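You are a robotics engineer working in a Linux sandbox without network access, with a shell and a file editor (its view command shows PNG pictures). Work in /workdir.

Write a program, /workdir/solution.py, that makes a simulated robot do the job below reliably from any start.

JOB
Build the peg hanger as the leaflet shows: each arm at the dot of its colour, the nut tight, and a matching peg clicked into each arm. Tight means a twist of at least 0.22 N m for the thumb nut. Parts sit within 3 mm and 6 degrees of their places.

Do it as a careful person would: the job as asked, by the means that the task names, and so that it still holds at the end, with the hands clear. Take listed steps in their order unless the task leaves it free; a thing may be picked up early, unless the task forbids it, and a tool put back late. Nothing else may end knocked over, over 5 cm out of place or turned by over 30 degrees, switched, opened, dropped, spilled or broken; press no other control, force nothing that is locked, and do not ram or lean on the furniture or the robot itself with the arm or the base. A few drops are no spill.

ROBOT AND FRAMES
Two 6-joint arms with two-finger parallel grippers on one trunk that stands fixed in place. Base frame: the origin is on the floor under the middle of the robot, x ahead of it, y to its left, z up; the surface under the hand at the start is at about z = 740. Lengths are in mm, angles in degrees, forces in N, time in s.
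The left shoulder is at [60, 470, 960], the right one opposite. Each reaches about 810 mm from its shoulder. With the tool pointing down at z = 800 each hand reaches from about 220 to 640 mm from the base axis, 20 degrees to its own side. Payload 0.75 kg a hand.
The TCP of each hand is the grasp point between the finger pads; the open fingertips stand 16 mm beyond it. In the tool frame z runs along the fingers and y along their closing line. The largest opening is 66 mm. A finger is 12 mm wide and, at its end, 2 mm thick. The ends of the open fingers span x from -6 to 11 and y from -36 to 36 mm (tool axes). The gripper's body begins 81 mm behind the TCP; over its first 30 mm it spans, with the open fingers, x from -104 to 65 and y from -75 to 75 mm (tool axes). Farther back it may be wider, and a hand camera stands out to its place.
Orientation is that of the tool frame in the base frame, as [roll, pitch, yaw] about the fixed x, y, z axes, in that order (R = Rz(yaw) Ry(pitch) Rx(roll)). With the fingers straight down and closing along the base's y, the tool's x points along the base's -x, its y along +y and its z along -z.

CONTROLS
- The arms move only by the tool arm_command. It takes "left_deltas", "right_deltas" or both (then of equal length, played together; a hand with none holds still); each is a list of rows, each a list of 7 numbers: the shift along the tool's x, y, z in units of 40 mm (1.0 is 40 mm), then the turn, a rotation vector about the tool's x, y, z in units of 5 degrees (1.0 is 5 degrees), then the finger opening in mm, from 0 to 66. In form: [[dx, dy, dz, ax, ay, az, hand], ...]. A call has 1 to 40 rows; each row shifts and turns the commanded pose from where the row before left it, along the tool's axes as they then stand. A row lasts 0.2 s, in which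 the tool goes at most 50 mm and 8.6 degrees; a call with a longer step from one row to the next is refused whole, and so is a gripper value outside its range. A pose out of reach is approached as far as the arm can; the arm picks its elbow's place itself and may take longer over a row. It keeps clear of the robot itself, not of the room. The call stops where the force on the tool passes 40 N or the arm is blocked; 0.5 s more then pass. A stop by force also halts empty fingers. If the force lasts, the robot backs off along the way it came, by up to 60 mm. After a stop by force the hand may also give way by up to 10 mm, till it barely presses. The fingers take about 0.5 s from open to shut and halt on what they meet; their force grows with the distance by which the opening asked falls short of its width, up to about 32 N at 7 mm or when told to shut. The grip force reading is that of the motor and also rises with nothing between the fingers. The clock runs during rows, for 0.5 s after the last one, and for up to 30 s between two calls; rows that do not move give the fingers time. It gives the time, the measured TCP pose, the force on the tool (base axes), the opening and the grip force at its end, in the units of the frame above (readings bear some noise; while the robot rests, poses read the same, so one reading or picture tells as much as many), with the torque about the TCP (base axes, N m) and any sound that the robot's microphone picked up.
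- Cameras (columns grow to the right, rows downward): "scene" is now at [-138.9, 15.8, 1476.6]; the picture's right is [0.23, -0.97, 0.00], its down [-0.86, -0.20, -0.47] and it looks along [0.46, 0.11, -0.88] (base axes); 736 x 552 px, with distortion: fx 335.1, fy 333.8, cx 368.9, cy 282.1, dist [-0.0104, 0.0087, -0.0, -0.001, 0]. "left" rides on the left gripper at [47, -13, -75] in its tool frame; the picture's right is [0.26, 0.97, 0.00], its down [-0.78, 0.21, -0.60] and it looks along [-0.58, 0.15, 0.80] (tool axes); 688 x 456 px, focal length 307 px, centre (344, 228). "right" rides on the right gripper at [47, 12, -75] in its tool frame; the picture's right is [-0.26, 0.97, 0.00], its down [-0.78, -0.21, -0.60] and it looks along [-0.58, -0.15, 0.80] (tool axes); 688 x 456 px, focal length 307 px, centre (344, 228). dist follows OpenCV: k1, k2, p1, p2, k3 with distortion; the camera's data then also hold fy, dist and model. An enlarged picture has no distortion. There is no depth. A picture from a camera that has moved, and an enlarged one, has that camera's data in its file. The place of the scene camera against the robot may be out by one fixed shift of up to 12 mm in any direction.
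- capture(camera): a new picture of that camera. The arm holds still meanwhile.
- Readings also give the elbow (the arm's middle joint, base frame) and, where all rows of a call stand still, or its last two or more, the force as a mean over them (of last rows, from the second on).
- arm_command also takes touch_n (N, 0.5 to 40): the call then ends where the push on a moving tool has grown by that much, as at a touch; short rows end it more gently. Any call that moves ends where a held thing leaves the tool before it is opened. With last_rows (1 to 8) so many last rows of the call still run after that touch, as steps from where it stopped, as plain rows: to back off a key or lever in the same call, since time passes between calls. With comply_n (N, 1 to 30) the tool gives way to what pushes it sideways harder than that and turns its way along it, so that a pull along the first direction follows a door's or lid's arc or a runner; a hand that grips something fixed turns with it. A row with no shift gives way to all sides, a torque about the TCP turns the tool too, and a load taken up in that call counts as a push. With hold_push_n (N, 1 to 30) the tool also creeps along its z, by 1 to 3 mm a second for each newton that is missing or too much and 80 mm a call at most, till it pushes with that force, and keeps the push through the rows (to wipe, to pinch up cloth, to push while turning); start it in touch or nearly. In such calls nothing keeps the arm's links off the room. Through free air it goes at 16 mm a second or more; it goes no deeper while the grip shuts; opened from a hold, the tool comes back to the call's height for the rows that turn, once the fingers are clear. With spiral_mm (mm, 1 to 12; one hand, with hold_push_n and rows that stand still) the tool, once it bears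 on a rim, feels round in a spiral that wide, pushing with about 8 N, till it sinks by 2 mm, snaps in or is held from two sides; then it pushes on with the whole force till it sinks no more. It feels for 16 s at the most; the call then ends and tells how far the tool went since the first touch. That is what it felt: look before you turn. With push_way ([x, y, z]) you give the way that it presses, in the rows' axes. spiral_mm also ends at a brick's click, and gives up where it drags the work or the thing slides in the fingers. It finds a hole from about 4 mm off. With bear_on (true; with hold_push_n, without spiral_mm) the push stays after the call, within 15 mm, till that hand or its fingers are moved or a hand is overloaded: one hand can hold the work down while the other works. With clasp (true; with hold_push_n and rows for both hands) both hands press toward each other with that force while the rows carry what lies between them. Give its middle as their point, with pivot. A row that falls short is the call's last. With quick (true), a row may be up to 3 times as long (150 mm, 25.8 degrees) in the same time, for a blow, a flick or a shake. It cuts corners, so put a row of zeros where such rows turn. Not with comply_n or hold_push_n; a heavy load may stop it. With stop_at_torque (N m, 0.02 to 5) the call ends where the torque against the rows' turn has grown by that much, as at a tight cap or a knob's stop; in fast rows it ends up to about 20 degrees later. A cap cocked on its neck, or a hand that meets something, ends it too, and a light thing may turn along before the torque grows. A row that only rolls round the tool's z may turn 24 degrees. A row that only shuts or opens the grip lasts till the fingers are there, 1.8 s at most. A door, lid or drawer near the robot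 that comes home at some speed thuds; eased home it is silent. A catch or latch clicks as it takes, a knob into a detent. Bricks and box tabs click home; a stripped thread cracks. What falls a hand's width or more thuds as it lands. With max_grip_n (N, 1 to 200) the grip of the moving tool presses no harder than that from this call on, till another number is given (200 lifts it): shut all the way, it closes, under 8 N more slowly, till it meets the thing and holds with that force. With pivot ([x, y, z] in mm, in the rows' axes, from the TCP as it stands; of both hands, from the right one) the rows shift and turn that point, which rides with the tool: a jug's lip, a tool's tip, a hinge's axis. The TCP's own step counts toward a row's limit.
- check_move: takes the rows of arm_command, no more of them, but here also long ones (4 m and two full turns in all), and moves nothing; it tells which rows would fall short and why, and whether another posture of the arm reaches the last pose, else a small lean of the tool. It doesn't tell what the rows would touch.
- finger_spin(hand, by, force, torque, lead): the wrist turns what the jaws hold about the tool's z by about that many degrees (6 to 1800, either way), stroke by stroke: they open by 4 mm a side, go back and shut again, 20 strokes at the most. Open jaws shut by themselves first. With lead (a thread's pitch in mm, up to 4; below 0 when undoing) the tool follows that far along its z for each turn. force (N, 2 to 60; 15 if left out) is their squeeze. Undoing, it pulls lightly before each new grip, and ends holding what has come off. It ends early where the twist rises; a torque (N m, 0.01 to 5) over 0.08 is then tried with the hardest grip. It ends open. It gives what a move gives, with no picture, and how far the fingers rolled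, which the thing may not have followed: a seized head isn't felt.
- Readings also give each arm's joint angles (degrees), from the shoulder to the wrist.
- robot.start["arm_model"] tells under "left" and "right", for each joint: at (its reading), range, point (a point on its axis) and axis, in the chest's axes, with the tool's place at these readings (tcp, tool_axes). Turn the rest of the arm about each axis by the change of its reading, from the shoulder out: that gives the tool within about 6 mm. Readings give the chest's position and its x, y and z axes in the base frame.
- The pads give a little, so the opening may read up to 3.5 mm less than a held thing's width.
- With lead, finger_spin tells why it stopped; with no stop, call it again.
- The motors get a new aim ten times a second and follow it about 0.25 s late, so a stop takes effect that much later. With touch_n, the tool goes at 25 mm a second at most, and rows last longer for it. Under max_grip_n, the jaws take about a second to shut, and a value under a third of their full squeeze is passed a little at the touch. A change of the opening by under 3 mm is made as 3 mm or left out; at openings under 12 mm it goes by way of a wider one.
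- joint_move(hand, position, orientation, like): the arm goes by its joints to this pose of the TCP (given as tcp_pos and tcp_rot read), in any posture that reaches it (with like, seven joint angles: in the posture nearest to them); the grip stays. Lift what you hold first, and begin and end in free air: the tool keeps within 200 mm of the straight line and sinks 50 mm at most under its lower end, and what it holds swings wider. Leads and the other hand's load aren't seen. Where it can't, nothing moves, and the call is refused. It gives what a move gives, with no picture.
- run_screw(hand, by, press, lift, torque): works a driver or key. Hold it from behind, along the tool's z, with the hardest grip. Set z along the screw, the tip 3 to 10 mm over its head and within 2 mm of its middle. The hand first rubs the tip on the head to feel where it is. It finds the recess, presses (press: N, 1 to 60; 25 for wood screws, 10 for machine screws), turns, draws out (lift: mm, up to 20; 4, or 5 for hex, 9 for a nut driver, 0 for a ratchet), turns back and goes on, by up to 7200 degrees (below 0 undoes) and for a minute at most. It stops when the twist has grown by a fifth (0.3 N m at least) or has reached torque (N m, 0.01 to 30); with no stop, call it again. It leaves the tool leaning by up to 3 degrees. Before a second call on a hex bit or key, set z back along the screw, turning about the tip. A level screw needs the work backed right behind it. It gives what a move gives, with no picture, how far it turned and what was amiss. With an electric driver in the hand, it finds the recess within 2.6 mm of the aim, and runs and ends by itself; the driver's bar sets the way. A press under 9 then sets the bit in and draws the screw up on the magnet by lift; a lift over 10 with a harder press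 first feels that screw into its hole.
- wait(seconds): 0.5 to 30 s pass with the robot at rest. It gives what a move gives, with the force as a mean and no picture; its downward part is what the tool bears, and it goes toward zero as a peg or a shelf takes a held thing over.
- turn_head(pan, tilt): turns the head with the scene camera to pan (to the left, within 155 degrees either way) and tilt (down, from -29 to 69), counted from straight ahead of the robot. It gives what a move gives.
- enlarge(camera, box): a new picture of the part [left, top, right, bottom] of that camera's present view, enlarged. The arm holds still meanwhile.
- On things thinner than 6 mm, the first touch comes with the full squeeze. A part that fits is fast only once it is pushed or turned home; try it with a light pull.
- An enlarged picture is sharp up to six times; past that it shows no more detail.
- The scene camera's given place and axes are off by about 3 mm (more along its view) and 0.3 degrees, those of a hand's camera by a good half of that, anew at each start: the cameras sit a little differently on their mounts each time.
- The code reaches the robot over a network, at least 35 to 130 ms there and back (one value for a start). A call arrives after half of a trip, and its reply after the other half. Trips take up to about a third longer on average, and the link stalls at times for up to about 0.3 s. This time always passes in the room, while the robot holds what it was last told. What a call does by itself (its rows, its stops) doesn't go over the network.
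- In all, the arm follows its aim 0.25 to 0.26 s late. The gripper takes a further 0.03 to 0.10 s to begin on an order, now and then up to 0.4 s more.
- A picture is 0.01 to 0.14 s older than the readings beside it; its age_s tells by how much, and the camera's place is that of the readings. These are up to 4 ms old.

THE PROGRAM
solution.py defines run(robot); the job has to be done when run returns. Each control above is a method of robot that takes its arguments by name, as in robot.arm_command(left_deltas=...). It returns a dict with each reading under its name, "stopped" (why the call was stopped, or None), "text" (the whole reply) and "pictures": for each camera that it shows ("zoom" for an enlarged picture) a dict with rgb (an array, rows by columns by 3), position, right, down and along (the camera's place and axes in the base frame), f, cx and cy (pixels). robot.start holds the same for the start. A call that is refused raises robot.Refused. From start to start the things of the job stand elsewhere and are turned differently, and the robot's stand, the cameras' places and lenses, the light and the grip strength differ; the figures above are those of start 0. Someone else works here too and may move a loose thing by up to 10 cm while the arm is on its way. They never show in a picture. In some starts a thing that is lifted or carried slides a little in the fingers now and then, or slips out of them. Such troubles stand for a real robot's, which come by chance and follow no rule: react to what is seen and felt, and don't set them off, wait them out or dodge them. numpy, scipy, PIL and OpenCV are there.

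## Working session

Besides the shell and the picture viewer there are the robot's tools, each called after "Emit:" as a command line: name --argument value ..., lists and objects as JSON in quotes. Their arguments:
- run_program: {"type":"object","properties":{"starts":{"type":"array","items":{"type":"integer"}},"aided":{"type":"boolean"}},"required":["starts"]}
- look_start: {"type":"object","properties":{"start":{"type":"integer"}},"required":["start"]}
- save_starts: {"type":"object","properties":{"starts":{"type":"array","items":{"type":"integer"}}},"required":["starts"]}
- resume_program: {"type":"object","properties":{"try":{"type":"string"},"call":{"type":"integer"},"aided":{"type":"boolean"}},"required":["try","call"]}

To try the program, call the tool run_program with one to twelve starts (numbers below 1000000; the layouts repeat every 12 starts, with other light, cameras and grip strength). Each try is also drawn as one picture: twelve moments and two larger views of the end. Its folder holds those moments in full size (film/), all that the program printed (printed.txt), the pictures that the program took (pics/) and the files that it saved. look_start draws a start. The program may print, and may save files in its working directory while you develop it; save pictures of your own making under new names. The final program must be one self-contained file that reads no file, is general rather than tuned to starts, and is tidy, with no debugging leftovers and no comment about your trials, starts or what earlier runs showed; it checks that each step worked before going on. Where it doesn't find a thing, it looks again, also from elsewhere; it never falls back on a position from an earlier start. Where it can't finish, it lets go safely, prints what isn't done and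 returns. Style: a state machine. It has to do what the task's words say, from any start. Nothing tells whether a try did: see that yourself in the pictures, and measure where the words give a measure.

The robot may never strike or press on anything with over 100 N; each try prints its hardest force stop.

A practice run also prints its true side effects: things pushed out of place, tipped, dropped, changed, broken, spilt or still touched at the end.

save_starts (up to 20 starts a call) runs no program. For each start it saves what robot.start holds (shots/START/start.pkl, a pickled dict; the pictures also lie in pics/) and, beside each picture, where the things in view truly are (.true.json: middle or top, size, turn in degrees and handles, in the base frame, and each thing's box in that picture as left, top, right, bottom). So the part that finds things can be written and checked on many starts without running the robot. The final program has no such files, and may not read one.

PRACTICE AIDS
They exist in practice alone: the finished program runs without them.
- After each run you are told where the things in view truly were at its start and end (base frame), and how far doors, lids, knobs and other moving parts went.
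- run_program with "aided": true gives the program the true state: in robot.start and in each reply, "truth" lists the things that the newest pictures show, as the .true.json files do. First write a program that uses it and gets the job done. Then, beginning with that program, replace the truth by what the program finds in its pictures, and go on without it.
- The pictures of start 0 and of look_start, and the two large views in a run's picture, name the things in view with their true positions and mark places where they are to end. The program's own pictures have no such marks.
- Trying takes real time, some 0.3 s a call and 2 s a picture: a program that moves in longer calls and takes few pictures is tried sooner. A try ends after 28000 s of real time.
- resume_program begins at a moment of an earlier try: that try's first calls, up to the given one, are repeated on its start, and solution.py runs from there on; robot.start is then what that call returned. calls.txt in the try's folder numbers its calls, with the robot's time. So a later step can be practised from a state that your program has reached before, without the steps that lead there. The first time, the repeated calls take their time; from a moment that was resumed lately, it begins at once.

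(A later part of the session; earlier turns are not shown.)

View /workdir/m1.png

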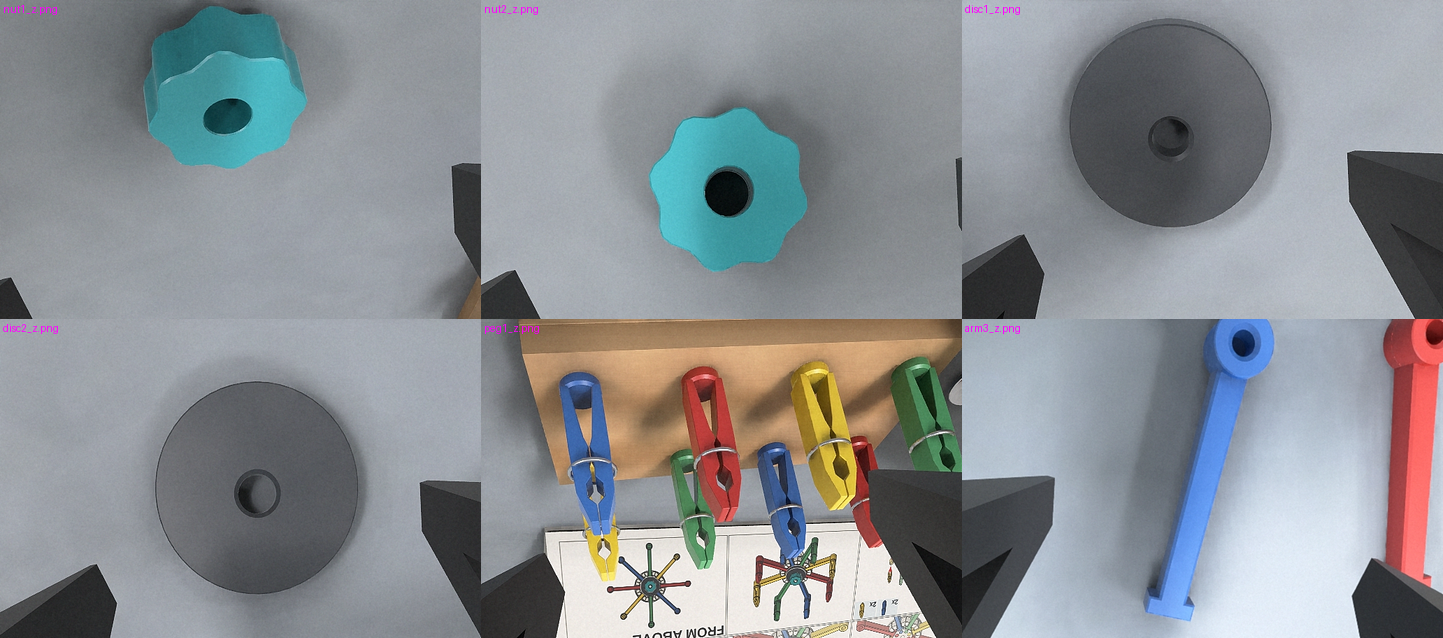

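```bash
cd /workdir; ls; ls src dev runs; wc -l src/* dev/*.py; cat src/00_head.py src/10_vision.py
```

```text
__pycache__
dev
m1.png
m2.png
m3.png
m_scene.png
pics
runs
shots
solution.py
src
start0
dev:
ba0.py
base0.py
cal_arm.py
cal_hub.py
cal_hub2.py
cal_peg.py
col0.py
common.py
crop.py
e1.py
e2.py
e3.py
e4.py
e5.py
e6.py
fr0.py
fr1.py
fr2.py
fr3.py
fr4.py
fr5.py
fr6.py
g1.py
kin1.py
kin1b.py
kin2.py
kin3.py
kin4.py
mk.sh
mont.py
rec.py
replay.py
sx0.pkl
v12.py
x0.py

runs:
002_start0
003_start0
004_start0
005_start0
006_start0
006_start3
006_start9
007_start0
007_start9
008_start0
009_start0

src:
00_head.py
10_vision.py
20_parts.py
30_links.py
40_hand.py
45_eyes.py
  109 src/00_head.py
  305 src/10_vision.py
   20 src/20_parts.py
   86 src/30_links.py
  115 src/40_hand.py
   82 src/45_eyes.py
   41 dev/ba0.py
  102 dev/base0.py
   18 dev/cal_arm.py
   35 dev/cal_hub.py
   21 dev/cal_hub2.py
   35 dev/cal_peg.py
   12 dev/col0.py
   87 dev/common.py
    8 dev/crop.py
   35 dev/e1.py
   49 dev/e2.py
   43 dev/e3.py
   75 dev/e4.py
   29 dev/e5.py
   36 dev/e6.py
    8 dev/fr0.py
   12 dev/fr1.py
   12 dev/fr2.py
   23 dev/fr3.py
   17 dev/fr4.py
   21 dev/fr5.py
   14 dev/fr6.py
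   21 dev/g1.py
   36 dev/kin1.py
   11 dev/kin1b.py
   18 dev/kin2.py
   20 dev/kin3.py
   23 dev/kin4.py
   11 dev/mont.py
   34 dev/rec.py
   17 dev/replay.py
   10 dev/v12.py
   52 dev/x0.py
 1703 total
"""Build the peg hanger with two soft arms, guided by model-based vision."""
import copy
import itertools

import cv2
import numpy as np
from scipy.optimize import least_squares
from scipy.spatial import ConvexHull
from scipy.spatial.transform import Rotation


# ---------------------------------------------------------------- rigid motions (mm, degrees)

def sin(angle):
    return np.sin(np.radians(angle))


def cos(angle):
    return np.cos(np.radians(angle))


def wrap(angle):
    return (angle + 180) % 360 - 180


def bearing(v):
    return np.degrees(np.arctan2(v[1], v[0]))


def norm(v):
    return float(np.linalg.norm(v))


def unit(v):
    return np.asarray(v, float) / np.maximum(np.linalg.norm(v, axis=-1, keepdims=True), 1e-9)


def angle_between(a, b):
    return np.degrees(np.arccos(np.clip(unit(a) @ unit(b), -1, 1)))


def rot(vector):
    return cv2.Rodrigues(np.radians(np.asarray(vector, float)))[0]


def unrot(matrix):
    return np.degrees(Rotation.from_matrix(matrix).as_rotvec())


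def rot_y(angle):
    return rot([0, angle, 0])


def rot_z(angle):
    return rot([0, 0, angle])


def pose(rotation=None, position=(0, 0, 0)):
    frame = np.eye(4)
    if rotation is not None:
        frame[:3, :3] = rotation
    frame[:3, 3] = position
    return frame


def inverse(frame):
    return pose(frame[:3, :3].T, -frame[:3, :3].T @ frame[:3, 3])


def apply(frame, points):
    return np.asarray(points, float) @ frame[:3, :3].T + frame[:3, 3]


def shifted(frame, shift):
    return pose(frame[:3, :3], frame[:3, 3] + shift)


def raised(frame, height):
    return shifted(frame, (0, 0, height))


def twist(frame):
    """Shift and rotation vector of a small motion."""
    return np.r_[frame[:3, 3], unrot(frame[:3, :3])]


def untwist(vector):
    return pose(rot(vector[3:]), vector[:3])


def heading(frame):
    return bearing(frame[:3, 0])


def lean_of(frame):
    return angle_between(frame[:3, 2], UP)


def upright(yaw, position):
    return pose(rot_z(yaw), position)


def turn_onto(a, b):
    """The smallest rotation that takes direction a to direction b."""
    return rot(unit(np.cross(a, b)) * angle_between(a, b))


UP = np.array([0.0, 0.0, 1.0])


# ---------------------------------------------------------------- pictures

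def ramp(value, low, high):
    return np.clip((value - low) / (high - low), 0, 1)


def colour_map(rgb, colour):
    """How surely each pixel has the named colour, from 0 to 1."""
    hsv = cv2.cvtColor(rgb, cv2.COLOR_RGB2HSV)
    hue, saturation, value = hsv[..., 0], hsv[..., 1], hsv[..., 2]
    low, high, least = HUES[colour]
    off_centre = np.abs(wrap(hue - (low + high) / 2)) - (high - low) / 2
    if colour == "yellow":
        saturation = saturation * np.minimum(hue, 60) / 60
    return ramp(off_centre, 3, -3) * ramp(saturation, least - 0.05, least + 0.05) * ramp(saturation * value, 10, 18)


HUES = {"red": (-18, 15, 0.33), "yellow": (39, 72, 0.345), "green": (82, 162, 0.26),
        "teal": (166, 198, 0.33), "blue": (202, 242, 0.32)}


class View:
    """A picture with its pinhole camera; `frame` is the camera's pose in the base frame."""

    def __init__(self, picture):
        self.rgb = cv2.GaussianBlur(picture["rgb"].astype(np.float32), (0, 0), 0.7)
        self.height, self.width = self.rgb.shape[:2]
        self.focal = np.array([picture["f"], picture.get("fy", picture["f"])], float)
        self.centre = np.array([picture["cx"], picture["cy"]], float) - 0.5
        axes = np.column_stack([picture["right"], picture["down"], picture["along"]])
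        self.frame = pose(Rotation.from_matrix(axes).as_matrix(), picture["position"])
        self.maps = {}

    def map(self, colour):
        if colour not in self.maps:
            self.maps[colour] = colour_map(self.rgb, colour).astype(np.float32)
        return self.maps[colour]

    def pixels(self, points):
        local = apply(inverse(self.frame), points)
        return self.centre + self.focal * local[..., :2] / np.maximum(local[..., 2:], 1)

    def rays(self, pixels):
        flat = (np.asarray(pixels, float) - self.centre) / self.focal
        return np.concatenate([flat, np.ones_like(flat[..., :1])], -1) @ self.frame[:3, :3].T

    def on_plane(self, pixels, height):
        rays = self.rays(pixels)
        return self.eye + rays * (height - self.eye[2]) / np.minimum(rays[..., 2:], -1e-3)

    def inside(self, pixels, border=3):
        return np.all((pixels > border) & (pixels < np.array([self.width, self.height]) - 1 - border), -1)

    def scale(self, point):
        """Pixels per millimetre at a point."""
        return self.focal[0] / max((point - self.eye) @ self.frame[:3, 2], 20)

    @property
    def eye(self):
        return self.frame[:3, 3]


def sample(image, pixels):
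    pixels = pixels.astype(np.float32)
    return cv2.remap(image, pixels[..., 0], pixels[..., 1], cv2.INTER_LINEAR, borderMode=cv2.BORDER_REPLICATE)


# ---------------------------------------------------------------- shapes

class Solid:
    """A convex body, with points along its edges."""

    def __init__(self, corners, spacing=1.5):
        self.corners = np.asarray(corners, float)
        hull = ConvexHull(self.corners)
        self.planes = np.unique(hull.equations.round(5), axis=0)
        self.middle = self.corners.mean(0)
        self.radius = np.linalg.norm(self.corners - self.middle, axis=1).max()
        rows = []
        for face, (triangle, others) in enumerate(zip(hull.simplices, hull.neighbors)):
            for skipped, other in enumerate(others):
                first, second = hull.equations[face, :3], hull.equations[other, :3]
                if other > face and first @ second < 0.9999:
                    a, b = self.corners[np.delete(triangle, skipped)]
                    count = max(1, round(norm(b - a) / spacing))
                    rows += [[a + (b - a) * (i + 0.5) / count, unit(b - a), first, second] for i in range(count)]
        self.edges = np.array(rows)

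    def entry(self, eye, points):
        """Where each ray from the eye through a point enters the body (1 = at the point, inf = never)."""
        slopes = (points - eye) @ self.planes[:, :3].T
        slopes = np.where(np.abs(slopes) < 1e-9, 1e-9, slopes)
        crossings = -(self.planes[:, :3] @ eye + self.planes[:, 3]) / slopes
        enter = np.where(slopes < 0, crossings, -np.inf).max(1)
        leave = np.where(slopes > 0, crossings, np.inf).min(1)
        return np.where((enter < leave) & (leave > 0), enter, np.inf)

    def distance(self, points):
        """A lower bound of each point's distance from the body; negative inside."""
        return (points @ self.planes[:, :3].T + self.planes[:, 3]).max(-1)


def circle(radius, height, centre=(0, 0), count=24):
    angles = np.arange(count) * 360 / count
    return np.column_stack([centre[0] + radius * cos(angles), centre[1] + radius * sin(angles), np.full(count, height)])


def lathe(profile, centre=(0, 0), count=24):
    """A round body through the given (radius, height) pairs."""
    return Solid(np.vstack([circle(radius, height, centre, count) for radius, height in profile]))


def box(xs, ys, zs, bevel=0.0):
    corners = np.array(list(itertools.product(xs, ys, zs)), float)
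    inward = np.sign(corners.mean(0) - corners) * bevel
    return Solid(np.vstack([corners + inward * keep for keep in ([0, 1, 1], [1, 0, 1], [1, 1, 0])]))


class Mark:
    """A closed level outline on a shape: a patch of a colour, or (colour None) any step in brightness."""

    def __init__(self, points, colour):
        self.points, self.colour = points, colour
        self.tangents = unit(np.roll(points, -1, 0) - np.roll(points, 1, 0))
        self.outward = np.cross(self.tangents, UP)


class Shape:
    """Convex bodies of one colour (None: their outline is not looked for) and the marks on them."""

    def __init__(self, solids, colour=None, marks=()):
        self.solids, self.colour, self.marks = solids, colour, list(marks)
        self.corners = np.vstack([solid.corners for solid in solids])

    def hides(self, eye, points, depth=1.0):
        hidden = np.zeros(len(points), bool)
        for solid in self.solids:
            hidden |= solid.entry(eye, points) < depth
        return hidden

    def outlines(self, eye):
        """The visible outlines, each as points, tangents, outward directions and the colour inside."""
        found = []
        if self.colour:
            edges = np.vstack([solid.edges for solid in self.solids])
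            sight = edges[:, 0] - eye
            edges = edges[(edges[:, 2] * sight).sum(1) * (edges[:, 3] * sight).sum(1) < 0]
            outward = unit(np.cross(edges[:, 1], edges[:, 0] - eye))
            outward *= np.sign((outward * (edges[:, 2] + edges[:, 3])).sum(1))[:, None]
            free = ~(self.hides(eye, edges[:, 0] + 0.15 * outward, 1e9) | self.hides(eye, edges[:, 0] + 0.7 * outward, 1e9))
            found.append((edges[free, 0], edges[free, 1], outward[free], self.colour))
        for mark in self.marks:
            if eye[2] > mark.points[0, 2]:
                free = ~self.hides(eye, mark.points + 0.4 * mark.outward + 0.15 * UP)
                found.append((mark.points[free], mark.tangents[free], mark.outward[free], mark.colour))
        return found


def covered(view, points, blockers):
    """Which base-frame points lie behind one of the (shape, pose) pairs."""
    hidden = np.zeros(len(points), bool)
    for shape, frame in blockers:
        into = inverse(frame)
        hidden |= shape.hides(apply(into, view.eye), apply(into, points))
    return hidden


# ---------------------------------------------------------------- fitting a shape to a picture

def find_edges(view, pixels, normals, colour, reach):
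    """Search along each normal for the edge; returns its offset in pixels and whether there was one."""
    half = 4
    steps = np.arange(-reach - half, reach + half + 1)
    track = pixels[:, None] + normals[:, None] * steps[None, :, None]
    rgb = sample(view.rgb, track)
    middle = np.arange(half, len(steps) - half)
    if colour:
        value = sample(view.map(colour), track)
        strength = sum(value[:, middle - k] - value[:, middle + k] for k in (1, 2, 3)) / 3
    else:
        grey = np.log(rgb.sum(-1) + 40)
        strength = np.minimum(np.abs(sum(grey[:, middle - k] - grey[:, middle + k] for k in (1, 2))) * 2.5, 1.5)
    best = np.argmax(strength * (1 - 0.4 * np.abs(steps[middle]) / reach), 1)
    rows = np.arange(len(pixels))
    found = strength[rows, best] > (0.55 if colour else 0.3)
    at = middle[best]
    for _ in range(2):
        window = rgb[rows[:, None], at[:, None] + np.arange(-3, 4)]
        contrast = window[:, 0] - window[:, -1]
        share = ((window - window[:, -1:]) * contrast[:, None]).sum(-1) / np.maximum((contrast ** 2).sum(-1), 1)[:, None]
        offset = steps[at] - 3.5 + np.clip(share, -0.2, 1.2).sum(1)
        at = np.clip(np.round(offset - steps[0]).astype(int), 3, len(steps) - 4)
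    return offset, found & view.inside(pixels + normals * offset[:, None])


def visible_outlines(view, shape, frame, blockers):
    """The outlines that the picture should show: points, their pixels, the pixel normals and the colour."""
    for points, tangents, outward, colour in shape.outlines(apply(inverse(frame), view.eye)):
        placed = apply(frame, points)
        pixels = view.pixels(placed)
        keep = view.inside(pixels, 5) & ((placed - view.eye) @ view.frame[:3, 2] > 10)
        keep &= ~covered(view, placed, blockers)
        if keep.any():
            points, pixels = points[keep], pixels[keep]
            along = unit(view.pixels(apply(frame, points + 0.1 * tangents[keep])) - pixels)
            normals = np.column_stack([along[:, 1], -along[:, 0]])
            outer = view.pixels(apply(frame, points + 0.1 * outward[keep])) - pixels
            yield points, pixels, normals * np.sign((normals * outer).sum(1))[:, None], colour


class Fit:
    """A fitted pose, the share of the expected outline that agrees with it, and its covariance."""

    def __init__(self, frame, share=0.0, count=0, covariance=None):
        self.frame, self.share, self.count, self.covariance = frame, share, count, covariance

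    def good(self, share=0.6, count=25):
        return self.share >= share and self.count >= count


def fit_shape(view, shape, start, prior, spread, blockers=(), reaches=(3.0, 1.5, 0.8, 0.5)):
    """Refine a pose until the shape's outlines lie on the picture's edges.

    `spread` is the uncertainty of the prior pose, as six sigmas or a covariance in the shape's axes;
    `reaches` are the search distances of the rounds in millimetres.
    """
    spread = np.asarray(spread, float)
    stiffness = np.linalg.inv(spread) if spread.ndim == 2 else np.diag(spread ** -2.0)
    frame, fit = start, Fit(start)
    scale = view.scale(apply(start, shape.corners.mean(0)))
    noise = 0.35 + 0.05 * scale
    for reach in reaches:
        reach = int(np.clip(reach * scale, 3, 45))
        points, targets, normals, expected = [], [], [], 0
        for local, pixels, normal, colour in visible_outlines(view, shape, frame, blockers):
            offset, found = find_edges(view, pixels, normal, colour, reach)
            points.append(local[found])
            targets.append((pixels + normal * offset[:, None])[found])
            normals.append(normal[found])
            expected += len(local)
        if sum(map(len, points)) < 8:
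            return Fit(start)
        points, targets, normals = np.vstack(points), np.vstack(targets), np.vstack(normals)

        def misses(candidate):
            return ((view.pixels(apply(candidate, points)) - targets) * normals).sum(1)

        independent = min(1.0, 30 / len(points))
        for width in np.geomspace(max(reach / 2, noise), max(reach / 8, noise), 5):
            miss = misses(frame)
            slopes = np.column_stack([(misses(frame @ untwist(step)) - miss) * 100 for step in np.eye(6) * 0.01])
            weights = independent / noise ** 2 / (1 + (miss / (1.5 * width)) ** 2) ** 2
            information = slopes.T @ (slopes * weights[:, None]) + stiffness
            pull = slopes.T @ (weights * miss) + stiffness @ twist(inverse(prior) @ frame)
            frame = frame @ untwist(-np.linalg.solve(information, pull))
        agreeing = int((np.abs(misses(frame)) < 2 * noise + 0.1 * scale).sum())
        fit = Fit(frame, agreeing / expected, agreeing, np.linalg.inv(information))
    return fit


def paint(view, shape, frame, size, zoom):
    """Masks, by colour, of what the shape should show in the picture scaled by `zoom`."""
    masks = {}

    def fill(colour, points, value):
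        local = apply(inverse(view.frame) @ frame, points)
        if local[:, 2].min() > 3:
            hull = cv2.convexHull((view.pixels(apply(frame, points)) * zoom * 16).round().astype(np.int32))
            cv2.fillConvexPoly(masks.setdefault(colour, np.zeros(size, np.float32)), hull, value, shift=4)

    for mark in shape.marks:
        if mark.colour:
            fill(mark.colour, mark.points, 1)
    if not masks:
        for solid in shape.solids:
            fill(shape.colour, solid.corners, 1)
    return masks


def slide_search(view, items, angle, blockers=()):
    """The turn about the camera, of at most `angle`, that best lays the (shape, pose) pairs on their colours."""
    middle = np.mean([apply(frame, shape.corners.mean(0)) for shape, frame in items], 0)
    zoom = min(1.0, 1.6 / view.scale(middle))
    size = (round(view.height * zoom), round(view.width * zoom))
    radius = int(min(view.focal[0] * np.tan(np.radians(angle)) * zoom, max(size) / 2)) + 1
    seen = np.ones(size, np.float32)
    for shape, frame in blockers:
        for solid in shape.solids:
            for mask in paint(view, Shape([solid]), frame, size, zoom).values():
                seen *= 1 - mask
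    steps = np.arange(-radius, radius + 1)
    score, area = np.zeros((len(steps), len(steps)), np.float32), 1.0
    for shape, frame in items:
        for colour, mask in paint(view, shape, frame, size, zoom).items():
            template = 1.5 * mask - 0.5 * cv2.dilate(mask, np.ones((7, 7)))
            evidence = (cv2.resize(view.map(colour), size[::-1], interpolation=cv2.INTER_AREA) - 0.35) * seen
            score += cv2.matchTemplate(np.pad(evidence, radius), template, cv2.TM_CCORR)
            area += (mask * seen).sum()
    score = score / area - 0.1 * (steps[:, None] ** 2 + steps[None] ** 2) / radius ** 2
    shift = (np.array(cv2.minMaxLoc(score)[3]) - radius) / zoom
    pixel = view.pixels(middle)
    turn = turn_onto(view.rays(pixel), view.rays(pixel + shift))
    return pose(turn, view.eye - turn @ view.eye)
```

```bash
cd /workdir; cat src/20_parts.py src/30_links.py src/40_hand.py src/45_eyes.py
```

```text
# ---------------------------------------------------------------- the parts, each in its own frame

TABLE = 740.0
COLOURS = ("green", "red", "blue", "yellow")

# The hub's origin is the middle of its top face; slot k points 45 k degrees from its x.
HUB_TOP = 831.0
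DOT_CIRCLE, DOT_RADIUS = 16.8, 4.65
STUD_TOP = 28.0
SLOT_FLOOR = -14.0


def hub_shape(colours):
    core = Solid(apply(upright(22.5, (0, 0, 0)), np.vstack([circle(25.9, z, count=8) for z in (SLOT_FLOOR, -0.3)])))
    stud = lathe([(5.0, 0), (5.0, STUD_TOP)], count=12)
    dots = [Mark(circle(DOT_RADIUS, 0, DOT_CIRCLE * np.array([cos(45 * k), sin(45 * k)]), 16), colour)
            for k, colour in enumerate(colours)]
    return Shape([core, stud], None, dots)



# ---------------------------------------------------------------- the robot's geometry

def turns(axis, angles):
    """Rotations about the y (1) or z (2) axis, one for each angle."""
    a, b = (2, 0) if axis == 1 else (0, 1)
    matrices = np.zeros(np.shape(angles) + (3, 3))
    matrices[..., axis, axis] = 1
    matrices[..., a, a] = matrices[..., b, b] = cos(angles)
    matrices[..., b, a], matrices[..., a, b] = sin(angles), -sin(angles)
    return matrices


def tool_axes(azimuth, tilt):
    """Fingers leaning from straight down toward an azimuth, closing level, with the camera underneath."""
    return rot_z(azimuth) @ rot_y(180 - tilt)


class Links:
    """The kinematics of one arm. Joints: waist, shoulder, elbow, forearm roll, wrist bend, wrist roll."""

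    UPPER_ARM = np.array([59.5, 0, 300])
    FOREARM, HAND = 300.0, 199.7
    STRAIGHT = bearing(UPPER_ARM[[2, 0]])
    LOWEST = np.array([-150, -60, STRAIGHT + 18, -160, 12, -160])
    HIGHEST = np.array([150, 66, 150, 160, 116, 160])

    def __init__(self, side):
        self.sign = -1 if side == "left" else 1
        self.shoulder = np.array([60.0, -470.0 * self.sign, 960.0])

    def chain(self, angles):
        """The frames of the upper arm, the forearm, the wrist and the tool."""
        angles = np.asarray(angles, float)
        frames = np.zeros(angles.shape[:-1] + (4, 4, 4))
        frames[..., 3, 3] = 1
        upper = turns(2, self.sign * angles[..., 0]) @ turns(1, angles[..., 1])
        fore = upper @ turns(1, angles[..., 2])
        wrist = fore @ turns(2, self.sign * angles[..., 3]) @ turns(1, angles[..., 4])
        tool = wrist @ turns(2, self.sign * angles[..., 5])
        place = self.shoulder
        for link, (axes, step) in enumerate([(upper, 0), (fore, upper @ self.UPPER_ARM),
                                             (wrist, fore[..., 2] * self.FOREARM), (tool, tool[..., 2] * self.HAND)]):
            place = place + step
            frames[..., link, :3, :3], frames[..., link, :3, 3] = axes, place
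        return frames

    def forward(self, angles):
        return self.chain(angles)[..., 3, :, :]

    def jacobian(self, angles):
        """The TCP's shift (mm) and turn (degrees) for one degree of each joint."""
        upper, fore, wrist, tool = self.chain(angles)
        axes = np.array([self.sign * UP, upper[:3, 1], upper[:3, 1], self.sign * fore[:3, 2], wrist[:3, 1],
                         self.sign * tool[:3, 2]])
        pivots = np.array([upper, upper, fore, wrist, wrist, wrist])[:, :3, 3]
        return np.vstack([np.radians(np.cross(axes, tool[:3, 3] - pivots)).T, axes.T])

    def solve(self, frames):
        """The joint angles for tool poses, with the elbow up and a positive wrist bend; nan out of reach."""
        frames = np.asarray(frames)
        x, y, z = np.moveaxis(frames[..., :3, 3] - self.HAND * frames[..., :3, 2] - self.shoulder, -1, 0)
        upper = norm(self.UPPER_ARM)
        closing = (x * x + y * y + z * z - upper ** 2 - self.FOREARM ** 2) / (2 * upper * self.FOREARM)
        bend = np.degrees(np.arccos(np.where(np.abs(closing) < 1, closing, np.nan)))
        waist = bearing((x, y))
        shoulder = (bearing((z, np.hypot(x, y))) - self.STRAIGHT
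                    - bearing((upper + self.FOREARM * cos(bend), self.FOREARM * sin(bend))))
        fore = turns(2, waist) @ turns(1, shoulder + bend + self.STRAIGHT)
        hand = np.moveaxis(np.swapaxes(fore, -1, -2) @ frames[..., :3, :3], (-2, -1), (0, 1))
        return np.stack([self.sign * waist, shoulder, bend + self.STRAIGHT, self.sign * bearing(hand[:, 2]),
                         np.degrees(np.arccos(np.clip(hand[2, 2], -1, 1))),
                         self.sign * bearing((-hand[2, 0], hand[2, 1]))], -1)

    def room(self, angles):
        """The degrees left to the nearest joint limit; negative beyond one or out of reach."""
        return np.nan_to_num(np.minimum(angles - self.LOWEST, self.HIGHEST - angles).min(-1), nan=-90)

    def lag(self, angles, direction):
        """How far the motors' aim has to lead the joints, against gravity and friction, to move them that way."""
        upper, fore, wrist, _ = self.chain(angles)[:, :2, 3]
        load = (norm(fore - upper) * np.sign(angles[1] + self.STRAIGHT) + norm(wrist - upper)) / 1000
        middle = np.array([0, 0.07 - 2.4 * load, -0.1, 0, -0.2, 0])
        width = np.array([0.15, 0.48 + 0.9 * load, 0.45, 0.15, 0.22, 0.15])
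        return middle + width * direction


# ---------------------------------------------------------------- driving one arm

class Setback(Exception):
    """A step did not work out; the state machine looks again and goes on from what it sees."""


def between(a, b, share):
    """The pose part of the way from a to b, along a straight line."""
    turn = rot(share * unrot(b[:3, :3] @ a[:3, :3].T))
    return pose(turn @ a[:3, :3], a[:3, 3] + share * (b[:3, 3] - a[:3, 3]))


def row_count(a, b, shift=47.0, turn=8.3):
    step = twist(inverse(a) @ b)
    return max(1, int(np.ceil(max(norm(step[:3]) / shift, norm(step[3:]) / turn))))


class Hand:
    """One arm. Poses and joint angles are true ones: the readings corrected by the calibrated offsets."""

    def __init__(self, robot, side):
        self.robot, self.side, self.links = robot, side, Links(side)
        self.offsets = np.zeros(6)
        self.bias = np.zeros(6)
        self.opening = 66.0
        self.read(robot.start)
        self.aim = self.links.forward(self.reading)

    def read(self, reply):
        """Take the joint readings, refined by the finer reading of the tool's pose."""
        angles = np.delete(reply[self.side + "_joint angles"], 2)
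        axes = Rotation.from_euler("xyz", reply[self.side + "_tcp_rot"], degrees=True).as_matrix()
        frame, slopes = self.links.forward(angles), self.links.jacobian(angles)
        miss = np.r_[reply[self.side + "_tcp_pos"] - frame[:3, 3], unrot(axes @ frame[:3, :3].T)]
        weighted = slopes.T / np.repeat([0.1, 0.06], 3) ** 2
        self.reading = angles + np.linalg.solve(weighted @ slopes + np.eye(6) / 0.05 ** 2, weighted @ miss)
        self.width = reply[self.side + "_grip_width"]
        self.force = np.array(reply[self.side + "_ft_force"])
        self.moment = np.array(reply[self.side + "_moment"])
        self.reply = reply

    @property
    def angles(self):
        return self.reading + self.offsets

    @property
    def frame(self):
        return self.links.forward(self.angles)

    def correction(self, reading):
        """The motion that takes a pose as read to the true one."""
        return self.links.forward(reading + self.offsets) @ inverse(self.links.forward(reading))

    def solve(self, frame):
        angles = self.links.solve(frame)
        if np.isnan(angles).any():
            raise Setback(f"the {self.side} hand cannot reach that far")
        return angles

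    def send(self, aims, openings=None, **options):
        """Play motor aims, one row each or more where a step is too long. Returns why it stopped, or None."""
        rows = []
        for aim, opening in zip(aims, openings or [self.opening] * len(aims)):
            start, count = self.aim, row_count(self.aim, aim)
            for index in range(count):
                target = between(start, aim, (index + 1) / count)
                step = twist(inverse(self.aim) @ target).round(7)
                rows.append([*(step[:3] / 40).tolist(), *(step[3:] / 5).tolist(), float(opening)])
                self.aim, self.opening = target, opening
        for first in range(0, len(rows), 40):
            self.read(self.robot.arm_command(**{self.side + "_deltas": rows[first:first + 40]}, **options))
            if self.reply["stopped"]:
                self.aim = self.links.forward(self.reading)
                return self.reply["stopped"]
        return None

    def aims_for(self, path, extra=0):
        """The motor aims that make the joints follow a path of joint angles."""
        aims, previous = [], self.angles
        for angles in path:
            direction = np.clip((angles - previous) / 0.12, -1, 1)
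            lead = angles - self.offsets + self.links.lag(angles, direction) + self.bias + extra
            lead[2] = max(lead[2], Links.STRAIGHT + 8)
            aims.append(self.links.forward(lead))
            previous = angles
        return aims

    def follow(self, path, rest=0, **options):
        aims = self.aims_for(path)
        return self.send(aims + aims[-1:] * rest, **options)

    def sweep(self, start, goal, pace=1.0):
        """Joint angles from start to goal, in steps that fit into a row."""
        shares = np.linspace(0, 1, 17)[:, None]
        frames = self.links.forward(start + shares * (goal - start))
        steps = np.array([twist(inverse(a) @ b) for a, b in zip(frames, frames[1:])])
        cost = np.maximum(np.linalg.norm(steps[:, :3], axis=1) / 44, np.linalg.norm(steps[:, 3:], axis=1) / 7.8)
        cost = np.r_[0, np.cumsum(np.maximum(cost, np.abs(goal - start).max() / 16 / 12))]
        count = max(1, int(np.ceil(cost[-1] / pace)))
        return list(start + np.interp(np.linspace(0, cost[-1], count + 1)[1:], cost, shares[:, 0])[:, None] * (goal - start))

    def line(self, start, goal, step=20.0):
        """Joint angles along the straight line between two poses."""
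        count = row_count(start, goal, step, step / 4)
        return [self.solve(between(start, goal, (index + 1) / count)) for index in range(count)]

    def anchor(self, angles):
        """Go to joint angles in free air by an absolute move, which also tells where the motors' aim is."""
        aim = self.links.forward(angles)
        self.read(self.robot.joint_move(
            hand=self.side, position=aim[:3, 3].tolist(), like=np.insert(angles, 2, 0).tolist(),
            orientation=Rotation.from_matrix(aim[:3, :3]).as_euler("xyz", degrees=True).tolist()))
        self.aim = aim


# ---------------------------------------------------------------- cameras and their calibration

class Eyes:
    """Takes pictures with calibrated camera poses. All cameras are calibrated together on views of the hub."""

    CAMERAS = ("left", "right", "scene")

    def __init__(self, robot, hands):
        self.robot, self.hands = robot, hands
        self.mounts = {camera: np.eye(4) for camera in self.CAMERAS}
        self.lenses = {camera: View(robot.start["pictures"][camera]) for camera in self.CAMERAS}
        self.seats = {side: inverse(hand.aim) @ self.lenses[side].frame for side, hand in hands.items()}
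        self.sightings = []

    def place(self, camera, given, reading):
        correction = self.hands[camera].correction(reading) if camera in self.hands else np.eye(4)
        return correction @ given @ self.mounts[camera]

    def view(self, camera, picture):
        view = View(picture)
        view.camera, view.given = camera, view.frame
        view.reading = self.hands[camera].reading if camera in self.hands else None
        view.frame = self.place(camera, view.given, view.reading)
        view.tool = view.frame @ inverse(self.seat(camera)) if camera in self.hands else None
        return view

    def seat(self, side):
        """A hand camera's pose in its tool frame."""
        return self.seats[side] @ self.mounts[side]

    def capture(self, camera):
        self.lenses[camera] = self.view(camera, self.robot.capture(camera=camera)["pictures"][camera])
        return self.lenses[camera]

    def outlook(self, camera, tool=None):
        """The whole view that a camera has now, or would have at a tool pose, without taking a picture."""
        lens = copy.copy(self.lenses[camera])
        if camera in self.hands:
            lens.frame = (self.hands[camera].frame if tool is None else tool) @ self.seat(camera)
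        else:
            lens.frame = self.place(camera, lens.given, None)
        return lens

    def zoom(self, camera, points, margin):
        """An enlarged picture that shows the points and a margin in millimetres round them."""
        lens = self.outlook(camera)
        size = np.array([lens.width, lens.height], float)
        pixels = np.clip(lens.pixels(points), 0, size)
        low, high = pixels.min(0), pixels.max(0)
        half = size * np.clip(((high - low + 2 * margin * lens.scale(points.mean(0))) / size).max(), 1 / 6, 1) / 2
        middle = np.clip((low + high) / 2, half, size - half)
        reply = self.robot.enlarge(camera=camera, box=np.r_[middle - half, middle + half].round(1).tolist())
        return self.view(camera, reply["pictures"]["zoom"])

    def calibrate(self, view, fit, hub):
        """Add a sighting of the hub and solve for all offsets again. Returns the hub's pose."""
        weight = np.linalg.cholesky(np.linalg.inv(fit.covariance + np.diag(np.repeat([0.2, 0.03], 3) ** 2))).T
        self.sightings.append((view.camera, view.given, view.reading, inverse(view.frame) @ fit.frame, weight))
        level = upright(heading(hub), (hub[0, 3], hub[1, 3], HUB_TOP))
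        spread = np.r_[np.tile([0.6, 0.6, 0.6, 2, 2, 2], 2), np.tile([1.2, 1.2, 2, 0.15, 0.15, 0.15], 2),
                       7, 7, 7, 0.3, 0.3, 0.3, 99, 99, 1.5, 0.1, 0.1, 99]

        def adopt(values):
            values = values.reshape(6, 6)
            for hand, offsets in zip(self.hands.values(), values):
                hand.offsets = offsets.copy()
            self.mounts = dict(zip(self.CAMERAS, map(untwist, values[2:5])))
            return level @ untwist(values[5])

        def misses(values):
            placed = adopt(values)
            return np.concatenate([values / spread] + [
                weight @ twist(inverse(self.place(camera, given, reading) @ seen) @ placed)
                for camera, given, reading, seen, weight in self.sightings])

        start = np.r_[self.hands["left"].offsets, self.hands["right"].offsets,
                      np.concatenate([twist(self.mounts[camera]) for camera in self.CAMERAS]), twist(inverse(level) @ hub)]
        solution = least_squares(misses, start, loss="soft_l1", f_scale=2, x_scale=np.minimum(spread, 3), max_nfev=5)
        self.misfit = np.abs(solution.fun[36:]).reshape(-1, 6).max(1)
        return adopt(solution.x)
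```

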